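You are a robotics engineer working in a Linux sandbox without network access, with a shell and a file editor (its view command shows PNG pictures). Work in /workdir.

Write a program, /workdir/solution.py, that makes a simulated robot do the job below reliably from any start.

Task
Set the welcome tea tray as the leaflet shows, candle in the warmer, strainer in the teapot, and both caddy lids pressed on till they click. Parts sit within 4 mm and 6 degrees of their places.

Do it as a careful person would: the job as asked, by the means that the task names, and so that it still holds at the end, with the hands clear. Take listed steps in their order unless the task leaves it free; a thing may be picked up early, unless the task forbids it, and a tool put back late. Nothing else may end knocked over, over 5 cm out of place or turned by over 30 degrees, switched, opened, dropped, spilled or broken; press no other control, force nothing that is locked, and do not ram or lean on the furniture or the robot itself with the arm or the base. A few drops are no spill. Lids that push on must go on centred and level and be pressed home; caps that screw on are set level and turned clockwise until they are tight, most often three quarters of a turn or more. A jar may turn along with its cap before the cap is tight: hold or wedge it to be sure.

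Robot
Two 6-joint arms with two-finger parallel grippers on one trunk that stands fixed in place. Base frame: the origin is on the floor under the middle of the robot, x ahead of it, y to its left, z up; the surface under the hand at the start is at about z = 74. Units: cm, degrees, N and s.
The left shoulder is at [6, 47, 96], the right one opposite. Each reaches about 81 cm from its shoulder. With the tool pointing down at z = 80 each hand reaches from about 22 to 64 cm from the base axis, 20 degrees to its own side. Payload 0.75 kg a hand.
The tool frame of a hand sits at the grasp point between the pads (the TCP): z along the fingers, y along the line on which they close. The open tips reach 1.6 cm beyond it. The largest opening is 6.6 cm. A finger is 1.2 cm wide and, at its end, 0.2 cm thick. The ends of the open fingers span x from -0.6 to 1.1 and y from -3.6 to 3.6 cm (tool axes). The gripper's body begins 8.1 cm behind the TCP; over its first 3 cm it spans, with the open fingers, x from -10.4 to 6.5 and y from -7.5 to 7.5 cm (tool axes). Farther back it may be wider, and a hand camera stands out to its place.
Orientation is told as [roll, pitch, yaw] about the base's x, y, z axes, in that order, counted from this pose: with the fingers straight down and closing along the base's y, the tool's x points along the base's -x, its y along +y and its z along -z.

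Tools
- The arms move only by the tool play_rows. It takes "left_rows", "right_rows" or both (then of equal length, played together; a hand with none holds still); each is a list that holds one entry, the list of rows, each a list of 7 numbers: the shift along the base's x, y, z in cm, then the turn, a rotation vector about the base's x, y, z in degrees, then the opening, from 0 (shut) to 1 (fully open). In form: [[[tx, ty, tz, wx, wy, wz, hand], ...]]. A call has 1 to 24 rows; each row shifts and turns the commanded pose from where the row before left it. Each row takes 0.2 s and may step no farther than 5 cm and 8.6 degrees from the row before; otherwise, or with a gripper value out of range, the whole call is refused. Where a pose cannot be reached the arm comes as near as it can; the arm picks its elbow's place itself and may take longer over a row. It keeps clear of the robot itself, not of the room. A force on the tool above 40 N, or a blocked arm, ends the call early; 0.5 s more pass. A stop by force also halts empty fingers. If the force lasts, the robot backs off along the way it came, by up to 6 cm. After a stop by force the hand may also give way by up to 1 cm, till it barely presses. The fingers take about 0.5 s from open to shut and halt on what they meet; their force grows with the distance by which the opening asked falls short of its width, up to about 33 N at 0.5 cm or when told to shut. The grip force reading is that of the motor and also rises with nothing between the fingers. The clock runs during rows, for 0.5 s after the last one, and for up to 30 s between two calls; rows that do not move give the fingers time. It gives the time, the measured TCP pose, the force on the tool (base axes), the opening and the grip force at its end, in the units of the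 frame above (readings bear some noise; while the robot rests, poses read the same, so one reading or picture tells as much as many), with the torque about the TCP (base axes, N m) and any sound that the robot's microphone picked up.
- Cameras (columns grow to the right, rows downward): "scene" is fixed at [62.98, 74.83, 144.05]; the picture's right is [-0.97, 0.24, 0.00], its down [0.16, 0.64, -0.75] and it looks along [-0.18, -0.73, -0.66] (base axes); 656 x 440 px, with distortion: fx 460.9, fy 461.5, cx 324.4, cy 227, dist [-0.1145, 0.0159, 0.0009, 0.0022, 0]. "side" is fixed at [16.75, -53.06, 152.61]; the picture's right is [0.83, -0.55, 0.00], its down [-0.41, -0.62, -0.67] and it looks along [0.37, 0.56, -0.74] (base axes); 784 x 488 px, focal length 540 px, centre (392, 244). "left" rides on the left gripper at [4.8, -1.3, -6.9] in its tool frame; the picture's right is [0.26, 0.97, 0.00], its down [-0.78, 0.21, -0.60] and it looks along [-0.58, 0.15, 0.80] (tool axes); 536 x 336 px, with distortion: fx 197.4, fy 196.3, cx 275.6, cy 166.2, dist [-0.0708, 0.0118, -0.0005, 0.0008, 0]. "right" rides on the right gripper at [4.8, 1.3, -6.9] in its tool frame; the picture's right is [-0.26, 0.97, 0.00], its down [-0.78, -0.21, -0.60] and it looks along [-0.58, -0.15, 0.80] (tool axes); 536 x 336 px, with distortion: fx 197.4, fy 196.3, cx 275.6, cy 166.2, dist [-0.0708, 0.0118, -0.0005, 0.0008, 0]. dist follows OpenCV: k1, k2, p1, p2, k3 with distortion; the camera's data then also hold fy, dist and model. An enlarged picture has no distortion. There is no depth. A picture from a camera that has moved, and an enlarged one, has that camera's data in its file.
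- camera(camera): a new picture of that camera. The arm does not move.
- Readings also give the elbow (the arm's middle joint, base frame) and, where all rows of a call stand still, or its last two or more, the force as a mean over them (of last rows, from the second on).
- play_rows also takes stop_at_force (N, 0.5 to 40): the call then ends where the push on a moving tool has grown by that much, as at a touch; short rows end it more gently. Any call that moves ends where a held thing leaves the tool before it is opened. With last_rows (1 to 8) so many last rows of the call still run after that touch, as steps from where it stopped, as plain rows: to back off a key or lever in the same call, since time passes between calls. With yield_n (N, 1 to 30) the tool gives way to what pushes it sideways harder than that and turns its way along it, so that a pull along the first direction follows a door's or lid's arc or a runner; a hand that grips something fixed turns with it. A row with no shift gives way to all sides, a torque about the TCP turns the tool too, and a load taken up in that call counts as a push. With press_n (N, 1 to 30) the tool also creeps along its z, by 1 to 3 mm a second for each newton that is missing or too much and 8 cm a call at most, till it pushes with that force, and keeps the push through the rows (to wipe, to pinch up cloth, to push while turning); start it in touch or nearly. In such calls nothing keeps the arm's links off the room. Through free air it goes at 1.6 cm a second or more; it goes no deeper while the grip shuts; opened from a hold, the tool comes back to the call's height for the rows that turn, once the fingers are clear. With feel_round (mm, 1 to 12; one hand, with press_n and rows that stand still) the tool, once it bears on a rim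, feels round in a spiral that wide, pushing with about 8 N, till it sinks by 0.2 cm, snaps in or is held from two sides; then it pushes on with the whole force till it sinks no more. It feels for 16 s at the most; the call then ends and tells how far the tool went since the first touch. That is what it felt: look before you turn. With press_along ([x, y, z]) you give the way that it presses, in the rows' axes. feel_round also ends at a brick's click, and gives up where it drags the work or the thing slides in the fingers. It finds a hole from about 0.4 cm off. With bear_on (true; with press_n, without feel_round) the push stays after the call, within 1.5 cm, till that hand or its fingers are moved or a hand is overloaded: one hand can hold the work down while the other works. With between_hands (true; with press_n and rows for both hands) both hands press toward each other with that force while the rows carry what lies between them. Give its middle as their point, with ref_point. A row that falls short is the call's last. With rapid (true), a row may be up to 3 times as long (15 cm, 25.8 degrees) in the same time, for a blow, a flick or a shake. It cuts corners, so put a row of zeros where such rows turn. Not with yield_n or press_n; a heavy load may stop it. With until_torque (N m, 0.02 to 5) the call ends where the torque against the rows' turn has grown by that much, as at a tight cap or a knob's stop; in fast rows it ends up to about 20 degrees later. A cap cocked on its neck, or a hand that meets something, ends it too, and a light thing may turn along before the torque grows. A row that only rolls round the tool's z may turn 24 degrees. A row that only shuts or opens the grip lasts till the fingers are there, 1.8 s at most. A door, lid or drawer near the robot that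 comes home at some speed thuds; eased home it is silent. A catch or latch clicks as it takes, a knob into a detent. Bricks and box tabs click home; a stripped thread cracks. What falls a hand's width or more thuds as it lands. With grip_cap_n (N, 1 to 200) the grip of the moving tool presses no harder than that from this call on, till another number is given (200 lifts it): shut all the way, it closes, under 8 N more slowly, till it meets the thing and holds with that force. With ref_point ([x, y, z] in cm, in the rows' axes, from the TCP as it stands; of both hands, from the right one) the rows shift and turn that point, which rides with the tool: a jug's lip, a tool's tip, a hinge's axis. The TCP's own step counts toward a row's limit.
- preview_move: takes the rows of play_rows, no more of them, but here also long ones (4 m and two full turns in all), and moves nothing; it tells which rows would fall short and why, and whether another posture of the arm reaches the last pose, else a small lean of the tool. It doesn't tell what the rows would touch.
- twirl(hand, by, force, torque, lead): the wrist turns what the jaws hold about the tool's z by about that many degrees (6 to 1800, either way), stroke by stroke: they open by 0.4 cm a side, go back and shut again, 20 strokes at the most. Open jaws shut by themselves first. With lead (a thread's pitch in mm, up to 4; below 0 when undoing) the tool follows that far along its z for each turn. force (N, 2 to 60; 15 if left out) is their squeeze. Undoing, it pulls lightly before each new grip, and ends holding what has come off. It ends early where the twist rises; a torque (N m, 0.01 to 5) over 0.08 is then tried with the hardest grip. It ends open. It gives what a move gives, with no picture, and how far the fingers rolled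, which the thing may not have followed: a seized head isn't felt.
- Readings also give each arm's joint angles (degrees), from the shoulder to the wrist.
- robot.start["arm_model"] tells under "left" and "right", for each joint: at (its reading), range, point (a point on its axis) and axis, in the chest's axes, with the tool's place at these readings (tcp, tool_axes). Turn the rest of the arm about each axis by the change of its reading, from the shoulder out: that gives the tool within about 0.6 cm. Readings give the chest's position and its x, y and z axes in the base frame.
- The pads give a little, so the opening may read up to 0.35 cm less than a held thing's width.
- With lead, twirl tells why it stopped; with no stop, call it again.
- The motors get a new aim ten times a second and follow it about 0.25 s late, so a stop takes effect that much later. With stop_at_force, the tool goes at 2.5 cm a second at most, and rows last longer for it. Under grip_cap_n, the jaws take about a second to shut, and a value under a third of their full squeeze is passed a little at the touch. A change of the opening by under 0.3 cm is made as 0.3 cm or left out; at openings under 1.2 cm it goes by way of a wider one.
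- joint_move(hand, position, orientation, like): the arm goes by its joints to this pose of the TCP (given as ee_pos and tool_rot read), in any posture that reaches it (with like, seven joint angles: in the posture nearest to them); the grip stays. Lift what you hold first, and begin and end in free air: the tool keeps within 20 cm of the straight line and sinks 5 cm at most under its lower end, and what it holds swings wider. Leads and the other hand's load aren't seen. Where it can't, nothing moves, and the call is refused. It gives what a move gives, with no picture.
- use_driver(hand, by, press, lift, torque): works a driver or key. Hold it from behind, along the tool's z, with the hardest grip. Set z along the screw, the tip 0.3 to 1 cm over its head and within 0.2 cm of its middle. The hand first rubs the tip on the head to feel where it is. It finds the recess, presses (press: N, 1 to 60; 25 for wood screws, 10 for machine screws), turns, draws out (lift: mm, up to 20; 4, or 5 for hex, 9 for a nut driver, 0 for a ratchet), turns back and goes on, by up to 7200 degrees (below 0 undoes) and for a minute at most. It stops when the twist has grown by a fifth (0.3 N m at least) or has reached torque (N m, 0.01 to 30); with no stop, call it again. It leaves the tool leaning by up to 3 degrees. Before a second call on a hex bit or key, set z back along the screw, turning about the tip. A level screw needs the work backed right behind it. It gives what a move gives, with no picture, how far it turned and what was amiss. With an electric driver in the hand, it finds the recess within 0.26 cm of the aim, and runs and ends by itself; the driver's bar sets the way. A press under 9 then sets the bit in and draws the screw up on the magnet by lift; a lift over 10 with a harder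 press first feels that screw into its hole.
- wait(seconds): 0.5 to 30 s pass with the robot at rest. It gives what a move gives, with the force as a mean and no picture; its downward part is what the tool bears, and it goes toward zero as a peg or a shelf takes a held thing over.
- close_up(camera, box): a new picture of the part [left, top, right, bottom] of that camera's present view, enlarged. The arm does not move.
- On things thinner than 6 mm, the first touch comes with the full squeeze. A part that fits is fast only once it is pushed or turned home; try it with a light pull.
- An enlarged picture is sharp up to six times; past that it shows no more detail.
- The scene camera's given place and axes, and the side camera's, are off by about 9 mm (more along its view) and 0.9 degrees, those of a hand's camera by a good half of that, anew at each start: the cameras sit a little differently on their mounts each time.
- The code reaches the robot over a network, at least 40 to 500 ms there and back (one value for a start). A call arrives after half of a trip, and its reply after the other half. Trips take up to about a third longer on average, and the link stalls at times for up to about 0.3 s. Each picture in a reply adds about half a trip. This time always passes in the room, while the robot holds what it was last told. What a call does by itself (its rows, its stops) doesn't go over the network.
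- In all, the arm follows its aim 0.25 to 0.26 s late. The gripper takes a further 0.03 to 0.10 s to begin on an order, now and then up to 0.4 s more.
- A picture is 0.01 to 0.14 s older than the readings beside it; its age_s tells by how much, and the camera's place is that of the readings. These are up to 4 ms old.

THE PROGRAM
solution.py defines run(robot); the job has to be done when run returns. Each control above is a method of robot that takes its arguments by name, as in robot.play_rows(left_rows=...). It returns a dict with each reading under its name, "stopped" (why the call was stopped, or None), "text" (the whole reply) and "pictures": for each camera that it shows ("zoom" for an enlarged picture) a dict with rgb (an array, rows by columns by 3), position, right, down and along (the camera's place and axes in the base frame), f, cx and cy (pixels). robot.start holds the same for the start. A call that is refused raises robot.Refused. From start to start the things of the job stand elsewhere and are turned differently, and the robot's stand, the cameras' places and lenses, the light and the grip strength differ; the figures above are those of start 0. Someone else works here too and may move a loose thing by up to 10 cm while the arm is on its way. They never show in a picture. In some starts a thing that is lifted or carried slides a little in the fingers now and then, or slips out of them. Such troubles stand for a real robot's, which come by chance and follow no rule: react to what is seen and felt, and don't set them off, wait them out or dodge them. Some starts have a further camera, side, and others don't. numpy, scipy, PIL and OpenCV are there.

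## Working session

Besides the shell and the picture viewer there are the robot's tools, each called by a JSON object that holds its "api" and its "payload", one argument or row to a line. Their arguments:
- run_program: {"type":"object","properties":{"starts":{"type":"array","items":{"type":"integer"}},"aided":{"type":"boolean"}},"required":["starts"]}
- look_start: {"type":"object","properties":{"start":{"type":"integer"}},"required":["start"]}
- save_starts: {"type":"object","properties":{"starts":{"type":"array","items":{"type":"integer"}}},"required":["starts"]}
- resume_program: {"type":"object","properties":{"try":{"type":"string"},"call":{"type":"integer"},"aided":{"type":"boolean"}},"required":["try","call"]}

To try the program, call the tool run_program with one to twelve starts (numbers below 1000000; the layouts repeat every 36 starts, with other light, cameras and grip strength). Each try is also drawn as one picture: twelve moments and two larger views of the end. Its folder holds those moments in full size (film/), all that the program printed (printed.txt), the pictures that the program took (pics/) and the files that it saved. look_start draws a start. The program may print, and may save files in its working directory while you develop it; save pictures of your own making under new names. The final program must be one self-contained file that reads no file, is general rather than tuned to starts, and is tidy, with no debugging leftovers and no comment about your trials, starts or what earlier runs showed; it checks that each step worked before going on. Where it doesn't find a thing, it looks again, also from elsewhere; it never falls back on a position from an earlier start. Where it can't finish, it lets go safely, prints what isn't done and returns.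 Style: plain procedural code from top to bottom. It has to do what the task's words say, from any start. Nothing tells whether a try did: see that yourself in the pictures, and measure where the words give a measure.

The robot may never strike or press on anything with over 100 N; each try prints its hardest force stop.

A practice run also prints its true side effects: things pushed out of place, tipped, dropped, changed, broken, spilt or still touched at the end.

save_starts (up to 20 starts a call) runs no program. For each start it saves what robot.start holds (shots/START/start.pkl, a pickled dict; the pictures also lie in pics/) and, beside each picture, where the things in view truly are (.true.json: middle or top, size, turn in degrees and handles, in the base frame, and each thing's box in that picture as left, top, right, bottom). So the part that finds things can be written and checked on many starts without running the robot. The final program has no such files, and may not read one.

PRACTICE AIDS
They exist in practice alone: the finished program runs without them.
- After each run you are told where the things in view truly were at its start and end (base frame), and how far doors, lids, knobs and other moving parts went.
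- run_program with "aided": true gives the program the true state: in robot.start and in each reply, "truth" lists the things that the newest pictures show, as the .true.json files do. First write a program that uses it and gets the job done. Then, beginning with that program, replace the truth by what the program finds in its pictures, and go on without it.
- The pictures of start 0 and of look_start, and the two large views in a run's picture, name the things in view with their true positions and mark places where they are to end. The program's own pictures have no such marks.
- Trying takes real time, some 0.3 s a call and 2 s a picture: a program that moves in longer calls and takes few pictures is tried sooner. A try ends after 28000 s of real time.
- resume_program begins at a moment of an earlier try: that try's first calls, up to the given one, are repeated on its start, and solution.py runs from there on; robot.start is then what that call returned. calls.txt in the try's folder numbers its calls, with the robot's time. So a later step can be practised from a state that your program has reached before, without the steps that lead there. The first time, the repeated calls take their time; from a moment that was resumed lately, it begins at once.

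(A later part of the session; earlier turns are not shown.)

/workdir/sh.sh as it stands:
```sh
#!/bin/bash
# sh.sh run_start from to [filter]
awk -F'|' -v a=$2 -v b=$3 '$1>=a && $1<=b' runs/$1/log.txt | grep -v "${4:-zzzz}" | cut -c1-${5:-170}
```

```bash
cd /workdir && ./sh.sh 026_start416 150 390 zzzz 150 | grep -viE "play_rows|preview" | head -120
```

```text
150|   in hand 0.75 [-0.03 -0.03  0.03 -0.15 -0.29  0.01]
152|   lower from [-0.04 -0.04  0.30] to -0.15 left [0.09 0.09 0.15]
153|   lower from [-0.04 -0.04  0.30] to -0.45 left [0.16 0.15 0.11]
154|   in hand 0.74 [ 0.00 -0.00 -0.01  0.01 -0.04  0.00]
154|   down? [0.11 0.06 0.06] highest 0.07 lean 0.4
155|   sprang [ 0.07 -0.00  0.19] 5
157|   let go level 0.82 [-0.00 -0.02  0.06] askew 0.82 [-0.01 -0.03  0.10] lean 0.2 turn 0.0
157|   seat None lost False
157|lid -> lid left cost 2.0 tilt 21 spot False
160|   locate 0.72 [-0.00  0.00 -0.00 -0.01  0.00 -0.00]
164|   locate 0.80 [-0.00 -0.00 -0.00 -0.01  0.01  0.00]
165|   grip miss [-0.05 -0.03 -0.03] width 1.49
166|  set down lid lid [56.21  8.37 86.80] lean 0
168|   in hand 0.82 [-0.13  0.01 -0.20  0.24 -0.15 -0.08]
170|   in hand 0.77 [-0.00  0.00 -0.02 -0.12 -0.07  0.05]
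174|   lower from [ 0.03 -0.07  1.29] to -0.15 left [0.21 0.00 0.02]
175|   in hand 0.77 [-0.01  0.00  0.00 -0.03 -0.13  0.01]
175|   down? [0.14 0.00 0.07] highest 0.09 lean 0.6
176|   sprang [ 0.01 -0.12 -0.03] 5
178|   let go level 0.69 [ 0.09  0.02 -0.02] askew 0.69 [ 0.10  0.01 -0.03] lean 0.5 turn 0.0
178|   seat lid lost False
180|   top view [ 0.26 -0.09 -0.00] (0.8931355476379395, 244) (0.8530270457267761, 70)
180|green caddy -> green caddy right cost 2.5 tilt 24 spot False
183|   locate 0.74 [-0.00  0.00  0.01  0.01  0.01  0.00]
186|   locate 0.78 [ 0.00 -0.00 -0.00 -0.02 -0.02  0.00]
187|   grip miss [ 0.03 -0.01 -0.08] width 4.26
188|  set down green caddy green caddy [55.91 -2.63 74.75] lean 0
190|   in hand 0.84 [-0.30 -0.06 -0.06  0.19 -0.44 -0.14]
192|   in hand 0.83 [ 0.00  0.00 -0.02 -0.03 -0.10  0.01]
194|   lower from [0.02 0.04 1.14] to -0.15 left [ 0.03  0.13 -0.04]
195|   in hand 0.83 [ 0.04 -0.00 -0.04  0.07  0.61 -0.03]
195|   down? [-0.06  0.01 -0.01] highest 0.02 lean 0.6
196|   sprang [0.00 0.00 0.03] 5
198|   let go level 0.78 [-0.07  0.05  0.02] askew 0.72 [0.09 0.06 0.04] lean 1.4 turn 0.0
198|   seat green caddy lost False
198|red caddy -> red caddy right cost 2.0 tilt 18 spot False
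200|   locate 0.71 [ 0.00  0.00  0.00  0.01 -0.00  0.00]
204|   locate 0.84 [ 0.00 -0.00 -0.00  0.02 -0.01  0.00]
205|   grip miss [-0.13 -0.01 -0.05] width 4.29
206|  set down red caddy red caddy [54.86 -9.59 74.78] lean 0
208|   in hand 0.86 [ 0.07 -0.04 -0.14  0.27  0.10 -0.06]
210|   in hand 0.85 [-0.00 -0.00  0.01 -0.02  0.01  0.00]
212|   lower from [-0.01 -0.02  1.14] to -0.15 left [0.15 0.06 0.63]
213|   in hand 0.82 [-0.00  0.00 -0.04  0.02 -0.17  0.00]
213|   down? [0.11 0.06 0.69] highest 0.71 lean 0.6
219|   lower from [0.14 0.13 1.62] to -0.15 left [0.09 0.09 0.00]
220|   in hand 0.80 [ 0.02  0.00  0.02 -0.08  0.30  0.02]
220|   down? [ 0.04  0.03 -0.01] highest 0.01 lean 0.4
221|   sprang [-0.05 -0.02  0.03] 5
223|   let go level 0.82 [0.04 0.05 0.03] askew 0.82 [0.03 0.05 0.03] lean 0.7 turn 0.0
223|   seat red caddy lost False
223|cap 1 -> cap 1 right cost 3.2 tilt 27 spot False
225|   locate 0.80 [-0.00 -0.00 -0.00 -0.01  0.01  0.00]
229|   locate 0.86 [-0.00 -0.00  0.00 -0.01  0.02  0.00]
232|   grip miss [-0.03 -0.09 -0.08] width 4.69
233|  set down cap 1 cap 1 [55.81 -2.66 79.51] lean 0
235|   in hand 0.86 [ 0.09 -0.03  0.08  0.12  0.32 -0.01]
237|   in hand 0.87 [-0.00  0.00 -0.00 -0.03 -0.02  0.01]
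242|   lower from [0.16 0.11 2.03] to 0.35 left [0.04 0.06 0.44]
243|   lower from [0.16 0.11 2.03] to -0.15 left [0.17 0.19 0.33]
244|   lower from [0.16 0.11 2.03] to -0.45 left [0.17 0.10 0.14]
245|   in hand 0.86 [ 0.01  0.01 -0.05 -0.34  1.12  0.17]
245|   down? [0.02 0.04 0.20] highest 0.24 lean 0.9
246|   sprang [ 0.02  0.05 -0.05] 5
248|   let go level 0.86 [0.13 0.08 0.13] askew 0.85 [0.09 0.06 0.17] lean 0.6 turn 0.0
248|   seat cap 1 lost False
248|press cap 1 right tilt 27.0 cost 2.2
250|   locate 0.86 [-0.01 -0.01  0.02  0.00  0.01 -0.00]
255|   push 10 [5.7, 5.8, 13.8] drift [0.05 0.09 0.14] dq [-0.06 -0.04  0.16  0.23  0.14  0.13] []
256|      >> None ['heard: snap']
256|   push 18 [2.6, 3.4, 17.6] drift [-0.04 -0.04  0.09] dq [-0.06  0.01  0.03  0.12  0.72  0.24] ['snap']
258|cap 2 -> cap 2 right cost 2.9 tilt 15 spot False
260|   locate 0.78 [-0.00 -0.00 -0.00  0.02 -0.00 -0.00]
265|   locate 0.83 [ 0.00  0.00  0.00  0.02 -0.02 -0.00]
266|   grip miss [-0.13 -0.01 -0.00] width 4.65
267|  set down cap 2 cap 2 [54.87 -9.49 79.51] lean 0
269|   in hand 0.83 [ 0.16 -0.03  0.05  0.40  0.46 -0.09]
271|   in hand 0.84 [ 0.00  0.00  0.00 -0.16  0.04  0.05]
273|   lower from [ 0.06 -0.02  1.66] to 0.35 left [-0.05  0.00  0.19]
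274|   lower from [ 0.06 -0.02  1.66] to -0.15 left [0.23 0.19 0.20]
275|   lower from [ 0.06 -0.02  1.66] to -0.45 left [0.28 0.17 0.15]
276|   in hand 0.81 [ 0.07  0.01 -0.07 -0.33  2.20  0.09]
276|   down? [0.16 0.10 0.19] highest 0.28 lean 2.1
277|   sprang [-0.01 -0.01 -0.01] 5
279|   let go level 0.77 [0.16 0.04 0.10] askew 0.77 [0.13 0.03 0.14] lean 0.7 turn 0.0
279|   seat cap 2 lost False
279|press cap 2 right tilt 15.0 cost 1.2
281|   locate 0.78 [-0.01 -0.00  0.01  0.00  0.01 -0.00]
285|   push 10 [-4.7, -4.1, 13.3] drift [0.05 0.11 0.17] dq [ 0.08 -0.20  0.55 -0.29 -0.05  0.20] []
286|   push 18 [-2.3, -2.1, 21.0] drift [0.04 0.09 0.15] dq [ 0.11 -0.04  0.24 -0.39  0.27  0.18] []
287|      >> None ['heard: snap']
287|   push 25 [-7.6, -6.5, 23.8] drift [-0.05  0.04  0.03] dq [ 0.13 -0.01  0.36 -0.42  0.36  0.20] ['snap']
289|cup 1 -> cup 1 right cost 1.5 tilt 18 spot False
291|   locate 0.88 [-0.00  0.00  0.00 -0.00  0.01  0.00]
295|   locate 0.82 [ 0.00 -0.00  0.00 -0.00 -0.03 -0.00]
296|   grip miss [-0.20 -0.08 -0.09] width 5.61
297|  set down cup 1 cup 1 [45.88 -0.21 74.75] lean 0
299|   in hand 0.84 [-0.15 -0.05 -0.13  0.28 -0.23  0.10]
301|   in hand 0.81 [ 0.00  0.00  0.00 -0.01  0.04  0.00]
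306|   lower from [-0.15 -0.15  0.91] to -0.15 left [0.08 0.16 0.15]
307|   lower from [-0.15 -0.15  0.91] to -0.45 left [0.17 0.26 0.18]
308|   in hand 0.83 [ 0.15  0.01 -0.07 -0.10  1.81 -0.04]
308|   down? [0.01 0.04 0.25] highest 0.34 lean 2.6
309|   sprang [-0.05 -0.02  0.01] 5
311|   let go level 0.87 [-0.00 -0.01 -0.06] askew 0.87 [ 0.00  0.00 -0.07] lean 0.2 turn 0.0
311|   seat cup 1 lost False
311|cup 2 -> cup 2 right cost 2.8 tilt 33 spot False
313|   locate 0.90 [-0.00 -0.00  0.00 -0.00 -0.00  0.00]
319|   locate 0.79 [-0.00 -0.00  0.00 -0.01 -0.01  0.00]
320|   grip miss [ 0.10 -0.05  0.09] width 5.61
321|  set down cup 2 cup 2 [44.78 -7.89 74.72] lean 0
323|   in hand 0.78 [-0.51  0.01 -0.18 -0.31 -1.01  0.12]
325|   in hand 0.78 [ 0.00  0.00 -0.00  0.00  0.04 -0.02]
328|   lower from [-0.00  0.03  1.22] to -0.15 left [ 0.07 -0.03 -0.02]
329|   in hand 0.81 [-0.04 -0.02  0.02  0.16 -0.37 -0.04]
329|   down? [ 0.08 -0.08  0.04] highest 0.08 lean 0.9
330|   sprang [0.05 0.05 0.02] 5
332|   let go level 0.85 [-0.01 -0.05 -0.04] askew 0.86 [ 0.02 -0.04 -0.05] lean 0.5 turn 0.0
332|   seat cup 2 lost False
332|milk 2 -> milk 1 right cost 6.2 tilt 45 spot False
```

```bash
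cd /workdir && grep -n -iE "teapot|inspect|turn [0-9-]" runs/026_start416/log.txt | cut -c1-170 | grep -vE "turn 0.0" | head -40; ./sh.sh 026_start416 332 420 zzzz 150 | head -70
```

```text
47:95|teapot -> teapot left cost 3.3 tilt 24 spot False
51:103|  set down teapot teapot [56.14  8.31 79.12] lean 0
58:117|   let go level 0.76 [-0.05  0.06 -0.02] askew 0.76 [-0.02  0.04 -0.03] lean 0.6 turn 0.1
59:117|   seat teapot lost False
226:383|inspect {'tray': (0.84, 117), 'ring': (0.7, 31), 'lid': (0.8, 70), 'cap 1': (0.86, 53), 'cup 1': (0.92, 56), 'cap 2': (0.86, 44), 'cup 2': (0.86, 30), 'milk 1': (
227:383|   teapot 0.73 [ 0.14  0.02  0.00  0.09  0.04 10.05]
228:383|find teapot left [56.34  8.38 79.11]
259:418|teapot -> teapot left cost 2.2 tilt 24 spot False
263:430|  set down teapot teapot [56.25  8.42 79.05] lean 0
273:447|   let go level 0.80 [-0.05 -0.08  0.05] askew 0.80 [-0.05 -0.08  0.06] lean 0.2 turn -2.3
274:447|   seat teapot lost False
312:503|inspect {'tray': (0.8, 109), 'ring': (0.78, 26), 'lid': (0.77, 69), 'cap 1': (0.87, 50), 'cup 1': (0.92, 55), 'cap 2': (0.87, 44), 'cup 2': (0.92, 29), 'milk 1': 
313:503|   teapot 0.68 [-0.00  0.03  0.03 -0.08  0.03 -1.18]
332|   let go level 0.85 [-0.01 -0.05 -0.04] askew 0.86 [ 0.02 -0.04 -0.05] lean 0.5 turn 0.0
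332|   seat cup 2 lost False
332|milk 2 -> milk 1 right cost 6.2 tilt 45 spot False
334|   locate 0.75 [ 0.01 -0.00  0.00  0.01 -0.03  0.00]
338|   locate 0.83 [ 0.01 -0.00  0.00  0.02  0.01  0.00]
339|   grip miss [-0.08  0.06 -0.03] width 3.27
340|  set down milk 2 milk 1 [46.79 12.64 74.73] lean 0
343|   in hand 0.84 [ 0.05 -0.03 -0.06  0.08  0.40 -0.16]
345|   in hand 0.82 [ 0.00  0.00 -0.01  0.08 -0.12 -0.04]
350|   lower from [-0.02 -0.15  0.90] to -0.15 left [-0.15 -0.05  0.06]
351|   in hand 0.76 [-0.11 -0.09  0.18  0.94 -2.68 -1.30]
351|   down? [-0.11 -0.05  0.04] highest 0.11 lean 3.0
352|   sprang [-0.05  0.05 -0.01] 5
354|   let go level 0.81 [ 0.00 -0.08 -0.01] askew 0.80 [ 0.00 -0.09 -0.01] lean 0.6 turn 0.0
354|   seat milk 1 lost False
354|milk 1 -> milk 2 right cost 6.2 tilt 36 spot False
357|   locate 0.80 [-0.00 -0.00  0.00 -0.00  0.00 -0.00]
360|   locate 0.74 [-0.00 -0.00 -0.00  0.03 -0.00  0.00]
363|   grip miss [-0.01 -0.09 -0.12] width 3.2
364|  set down milk 1 milk 2 [45.96  7.10 74.73] lean 0
366|   in hand 0.75 [ 0.09 -0.02 -0.05 -0.01 -1.23 -0.09]
368|   in hand 0.78 [ 0.00  0.00 -0.00  0.05  0.04 -0.02]
372|   lower from [-0.07  0.00  1.15] to -0.15 left [ 0.12 -0.03  0.17]
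373|   lower from [-0.07  0.00  1.15] to -0.45 left [ 0.15  0.08 -0.03]
374|   in hand 0.79 [ 0.03 -0.01 -0.09  0.01  1.54 -0.08]
374|   down? [0.04 0.02 0.02] highest 0.05 lean 1.1
375|   sprang [0.05 0.09 0.05] 2
377|   let go level 0.82 [0.05 0.04 0.02] askew 0.82 [0.04 0.04 0.02] lean 0.2 turn 0.0
377|   seat milk 2 lost False
383|inspect {'tray': (0.84, 117), 'ring': (0.7, 31), 'lid': (0.8, 70), 'cap 1': (0.86, 53), 'cup 1': (0.92, 56), 'cap 2': (0.86, 44), 'cup 2': (0.86, 
383|   teapot 0.73 [ 0.14  0.02  0.00  0.09  0.04 10.05]
383|find teapot left [56.34  8.38 79.11]
385|   recognise level 0.74 [56.35  8.34 79.12] lean 0 True
385|   recognise askew 0.68 [56.28  8.37 79.23] lean 0
385|   recognise askew 0.73 [56.61  8.23 79.12] lean 4
385|find ring left [56.18  8.36 78.24]
387|   recognise level 0.64 [56.19  8.38 78.25] lean 0 True
387|   recognise askew 0.56 [55.68  8.47 77.82] lean 15
387|lid -> lid left cost 6.4 tilt 21 spot True
389|   locate 0.69 [-0.00  0.00 -0.00 -0.00  0.01  0.00]
392|   locate 0.74 [ 0.00 -0.00 -0.00  0.00  0.01 -0.00]
393|   grip miss [ 0.19  0.06 -0.06] width 1.49
394|  set down lid None [33.50 -5.00 74.00] lean 0
396|   in hand 0.74 [ 0.26  0.04 -0.02 -0.24  0.62  0.17]
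398|   lower from [ 0.00 -0.24  0.79] to -0.15 left [ 0.10 -0.37  0.14]
399|   in hand 0.77 [ 0.01 -0.00 -0.01 -0.06  0.20 -0.04]
399|   down? [ 0.09 -0.34  0.11] highest 0.15 lean 0.9
400|   sprang [-0.01  0.01  0.01] 5
402|   let go level 0.81 [ 0.09 -0.04  0.05] askew 0.81 [ 0.08 -0.02  0.08] lean 0.3 turn 0.0
402|   seat None lost False
402|strainer -> strainer left cost 7.7 tilt 21 spot True
404|   locate 0.81 [ 0.00  0.00 -0.00  0.00  0.00 -0.00]
408|   locate 0.83 [ 0.00  0.00 -0.00  0.01 -0.00 -0.00]
409|   grip miss [-0.03  0.06  0.02] width 4.72
410|  set down strainer None [33.50 16.00 74.00] lean 0
412|   in hand 0.85 [ 0.15 -0.02 -0.10  0.44  0.51 -0.27]
414|   lower from [0.09 0.06 0.45] to -0.15 left [0.18 0.01 0.02]
415|   in hand 0.85 [ 0.03  0.01 -0.01 -0.09  0.46  0.04]
415|   down? [-0.01  0.11  0.09] highest 0.11 lean 0.5
416|   sprang [-0.12  0.05 -0.01] 5
418|   let go level 0.84 [ 0.03 -0.12  0.07] askew 0.84 [-0.01 -0.11  0.10] lean 0.5 turn 0.0
418|   seat None lost False
418|teapot -> teapot left cost 2.2 tilt 24 spot False
420|   locate 0.78 [ 0.00 -0.01 -0.00 -0.01 -0.01  0.71]
```

```bash
cd /workdir && ls runs/026_start416 | head; ls runs/026_start416/pics | wc -l; ls runs/026_start416/pics | tr '\n' ' ' | cut -c1-3000; ./sh.sh 026_start416 95 150 zzzz 150
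```

```text
calls.txt
film
film.png
log.txt
moves.pkl
pics
printed.txt
snaps.pkl
solution.py
308
000_left.json 000_left.png 000_right.json 000_right.png 000_scene.json 000_scene.png 000_side.json 000_side.png 005_left.json 005_left.png 007_left.json 007_left.png 010_left.json 010_left.png 012_left.json 012_left.png 015_left.json 015_left.png 017_left.json 017_left.png 020_left.json 020_left.png 022_right.json 022_right.png 025_right.json 025_right.png 027_right.json 027_right.png 030_right.json 030_right.png 032_right.json 032_right.png 035_right.json 035_right.png 037_right.json 037_right.png 040_left.json 040_left.png 043_left.json 043_left.png 049_left.json 049_left.png 051_left.json 051_left.png 055_left.json 055_left.png 058_left.json 058_left.png 061_left.json 061_left.png 067_left.json 067_left.png 072_left.json 072_left.png 075_left.json 075_left.png 082_left.json 082_left.png 087_left.json 087_left.png 090_left.json 090_left.png 093_left.json 093_left.png 097_left.json 097_left.png 102_left.json 102_left.png 104_left.json 104_left.png 112_left.json 112_left.png 116_left.json 116_left.png 118_left.json 118_left.png 123_left.json 123_left.png 129_left.json 129_left.png 131_left.json 131_left.png 138_left.json 138_left.png 141_left.json 141_left.png 144_left.json 144_left.png 148_left.json 148_left.png 153_left.json 153_left.png 155_left.json 155_left.png 158_left.json 158_left.png 162_left.json 162_left.png 164_left.json 164_left.png 167_right.json 167_right.png 173_right.json 173_right.png 179_right.json 179_right.png 183_right.json 183_right.png 186_right.json 186_right.png 190_left.json 190_left.png 194_left.json 194_left.png 199_left.json 199_left.png 201_left.json 201_left.png 206_left.json 206_left.png 210_left.json 210_left.png 212_left.json 212_left.png 215_right.json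 215_right.png 218_right.json 218_right.png 223_right.json 223_right.png 225_right.json 225_right.png 228_right.json 228_right.png 231_right.json 231_right.png 234_right.json 234_right.png 238_right.json 238_right.png 242_right.json 242_right.png 244_right.json 244_right.png 248_right.json 248_right.png 255_right.json 255_right.png 258_right.json 258_right.png 261_right.json 261_right.png 265_right.json 265_right.png 271_right.json 271_right.png 273_right.json 273_right.png 282_right.json 282_right.png 285_right.json 285_right.png 287_right.json 287_right.png 298_right.json 298_right.png 304_right.json 304_right.png 308_right.json 308_right.png 310_right.json 310_right.png 315_right.json 315_right.png 319_right.json 319_right.png 321_right.json 321_right.png 332_right.json 332_right.png 336_right.json 336_right.png 340_right.json 340_right.png 342_right.json 342_right.png 349_right.json 349_right.png 353_right.json 353_right.png 355_right.json 355_right.png 361_right.json 361_right.png 365_right.json 365_right.png 367_right.json 367_right.png 372_right.json 372_right.png 375_right.json 375_right.png 377_right.json 377_right.png 381_right.json 381_right.png 387_right.json 387_right.png 389_right.json 389_right.png 395_right.json 395_right.png 398_right.json 398_rig
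95|   let go level 0.74 [ 0.09 -0.16  0.05] askew 0.75 [ 0.10 -0.17  0.06] lean 0.7 turn 0.0
95|   seat ring lost False
95|teapot -> teapot left cost 3.3 tilt 24 spot False
97|   locate 0.73 [-0.00 -0.00  0.00 -0.02 -0.00  0.03]
101|   locate 0.77 [-0.00 -0.00  0.00 -0.04  0.01  0.13]
102|   grip miss [-0.07  0.02  0.08] width 5.94
103|  set down teapot teapot [56.14  8.31 79.12] lean 0
106|   in hand 0.81 [-0.00 -0.03  0.02  0.26 -0.31 -0.42]
108|   in hand 0.78 [ 0.00  0.00 -0.00 -0.05  0.01  0.10]
113|   lower from [ 0.17 -0.08  1.25] to -0.15 left [0.01 0.06 0.01]
114|   in hand 0.79 [-0.01 -0.01  0.01  0.02 -0.09 -0.15]
114|   down? [-0.06  0.05 -0.01] highest -0.00 lean 0.2
115|   sprang [-0.26 -0.11 -0.29] 5
117|   let go level 0.76 [-0.05  0.06 -0.02] askew 0.76 [-0.02  0.04 -0.03] lean 0.6 turn 0.1
117|   seat teapot lost False
117|strainer -> strainer left cost 2.7 tilt 21 spot False
119|   locate 0.85 [ 0.00 -0.00  0.00 -0.00 -0.01 -0.00]
123|   locate 0.77 [-0.00  0.00  0.00  0.03 -0.01  0.00]
124|   grip miss [-0.15 -0.02  0.03] width 4.79
125|  set down strainer strainer [56.08  8.39 82.52] lean 0
127|   in hand 0.76 [ 0.08  0.01  0.00  0.20  0.22 -0.11]
129|   in hand 0.80 [ 0.02  0.05 -0.01 -0.54  0.17  0.20]
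130|   lower from [-0.01  0.08  4.79] to 3.10 left [-0.02 -0.15  2.87]
131|   lower from [-0.01  0.08  4.79] to -0.15 left [ 0.30 -0.03 -0.05]
132|   in hand 0.79 [ 0.05 -0.02  0.00  0.25  0.61 -0.10]
132|   down? [ 0.16  0.03 -0.02] highest -0.02 lean 0.1
133|   sprang [ 0.08 -0.09 -0.00] 5
135|   let go level 0.83 [-0.00 -0.00 -0.07] askew 0.83 [ 0.03 -0.02 -0.10] lean 0.3 turn 0.0
135|   seat strainer lost False
137|   top view [ 0.11 -0.08 -0.00] (0.8617584705352783, 245) (0.8358528017997742, 71)
137|lid -> lid right cost 5.6 tilt 3 spot True
140|   locate 0.81 [-0.00 -0.00  0.00  0.01 -0.01 -0.00]
145|   locate 0.73 [ 0.00 -0.00  0.00  0.01 -0.01  0.00]
147|   grip miss [-0.01 -0.00  0.05] width 1.49
148|  set down lid None [33.50 -5.00 74.00] lean 0
150|   in hand 0.75 [-0.03 -0.03  0.03 -0.15 -0.29  0.01]
```

View /workdir/runs/026_start416/film.png

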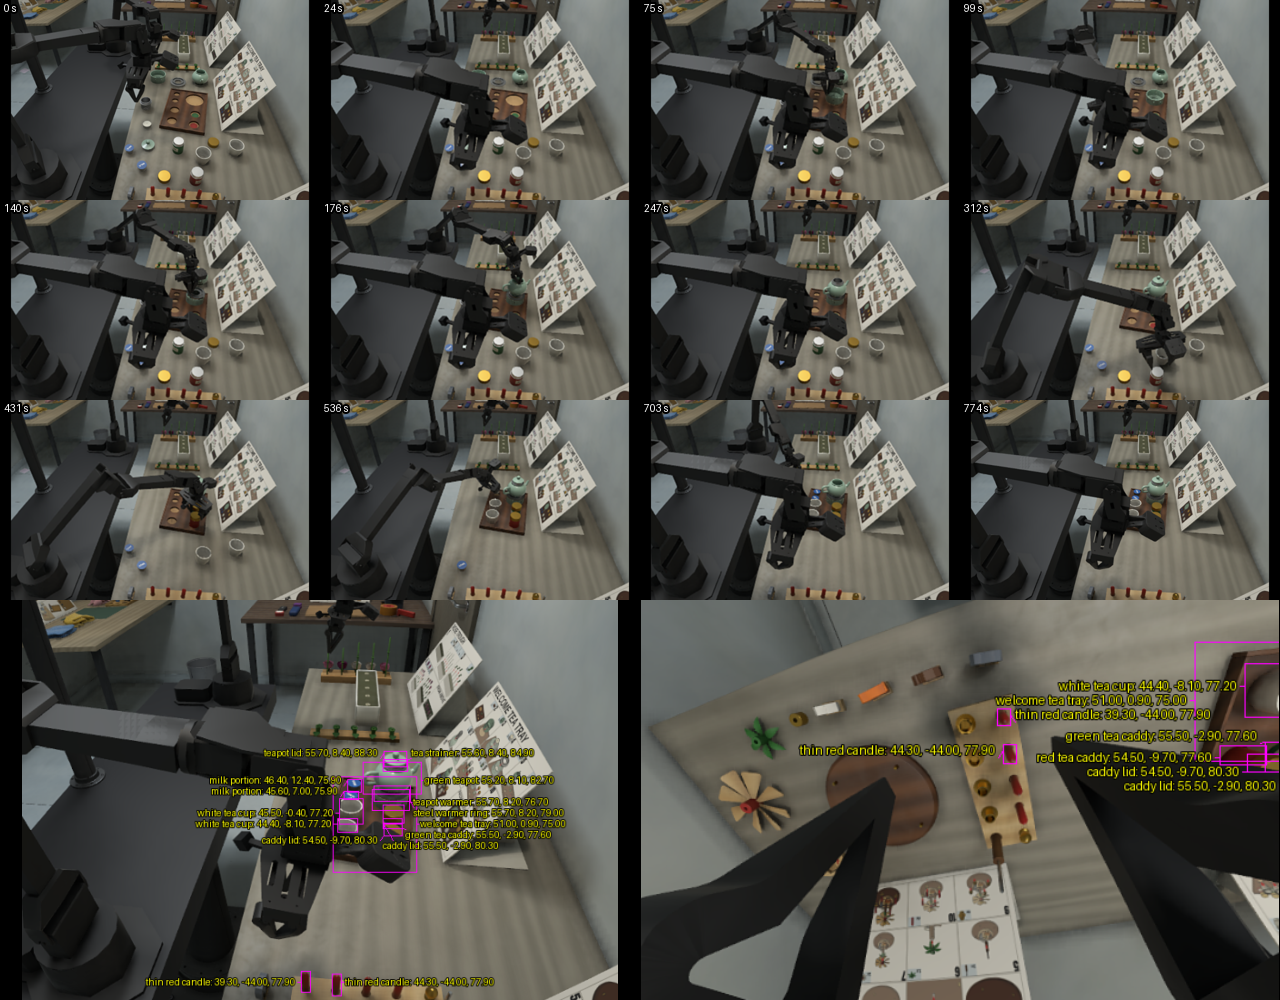

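```bash
cd /workdir && cat runs/026_start416/calls.txt | sed -n 335,385p | cut -c1-170; ls runs/026_start416/pics | grep png | tail -90 | tr '\n' ' '; cat mont.py
```

```text
335 520.9 s play_rows
336 522.5 s play_rows
337 523.7 s play_rows
338 523.8 s camera
339 526.2 s play_rows
340 528.0 s play_rows
341 532.3 s play_rows
342 536.5 s play_rows
343 536.6 s camera
344 538.0 s play_rows
345 538.1 s camera
346 539.8 s play_rows
347 541.4 s play_rows
348 543.0 s play_rows
349 544.6 s play_rows
350 546.8 s play_rows
351 547.0 s camera
352 548.8 s play_rows
353 550.9 s play_rows
354 551.0 s camera
355 555.2 s play_rows
356 558.9 s play_rows
357 559.0 s camera
358 560.8 s play_rows
359 562.4 s play_rows
360 562.5 s camera
361 564.1 s play_rows
362 565.5 s play_rows
363 567.8 s play_rows
364 569.6 s play_rows
365 574.9 s play_rows
366 574.9 s camera
367 576.7 s play_rows
368 576.9 s camera
369 578.8 s play_rows
370 580.2 s play_rows
371 581.9 s play_rows
372 583.5 s play_rows
373 585.2 s play_rows
374 585.3 s camera
375 586.7 s play_rows
376 588.7 s play_rows
377 588.8 s camera
378 591.0 s play_rows
379 594.2 s play_rows
380 594.3 s camera
381 598.1 s play_rows
382 601.3 s play_rows
383 601.4 s camera
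384 603.8 s play_rows
385 603.9 s camera
223_right.png 225_right.png 228_right.png 231_right.png 234_right.png 238_right.png 242_right.png 244_right.png 248_right.png 255_right.png 258_right.png 261_right.png 265_right.png 271_right.png 273_right.png 282_right.png 285_right.png 287_right.png 298_right.png 304_right.png 308_right.png 310_right.png 315_right.png 319_right.png 321_right.png 332_right.png 336_right.png 340_right.png 342_right.png 349_right.png 353_right.png 355_right.png 361_right.png 365_right.png 367_right.png 372_right.png 375_right.png 377_right.png 381_right.png 387_right.png 389_right.png 395_right.png 398_right.png 401_right.png 404_right.png 411_right.png 413_right.png 419_right.png 422_right.png 425_right.png 429_left.png 431_left.png 433_left.png 435_left.png 438_left.png 442_left.png 445_left.png 448_left.png 451_left.png 455_left.png 459_left.png 462_left.png 465_left.png 467_left.png 472_left.png 480_left.png 482_left.png 488_left.png 492_left.png 495_left.png 497_left.png 500_left.png 505_left.png 506_left.png 509_left.png 512_left.png 514_left.png 516_left.png 519_left.png 523_left.png 525_left.png 528_left.png 532_left.png 534_left.png 536_left.png 539_left.png 547_left.png 549_left.png 551_left.png 553_left.png import sys
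from PIL import Image, ImageDraw
def mont(files,out,cols=3,w=None,labels=None):
    ims=[Image.open(f).convert('RGB') if isinstance(f,str) else f for f in files]
    if w: ims=[i.resize((w,int(i.height*w/i.width)),Image.LANCZOS) for i in ims]
    W=max(i.width for i in ims);H=max(i.height for i in ims)
    rows=(len(ims)+cols-1)//cols
    M=Image.new('RGB',(W*cols,H*rows))
    d=ImageDraw.Draw(M)
    for k,i in enumerate(ims):
        M.paste(i,((k%cols)*W,(k//cols)*H))
        l=labels[k] if labels else (files[k] if isinstance(files[k],str) else str(k))
        d.text(((k%cols)*W+3,(k//cols)*H+3),l,fill=(255,255,0))
    M.save(out)
if __name__=='__main__':
    mont(sys.argv[4:],sys.argv[1],int(sys.argv[2]),int(sys.argv[3]) or None)
```

```bash
cd /workdir && P=runs/026_start416/pics; python3 mont.py pics/m416.png 3 0 $P/355_right.png $P/367_right.png $P/381_right.png $P/387_right.png $P/389_right.png $P/395_right.png $P/404_right.png $P/411_right.png $P/419_right.png
```

```text
(no output)
```

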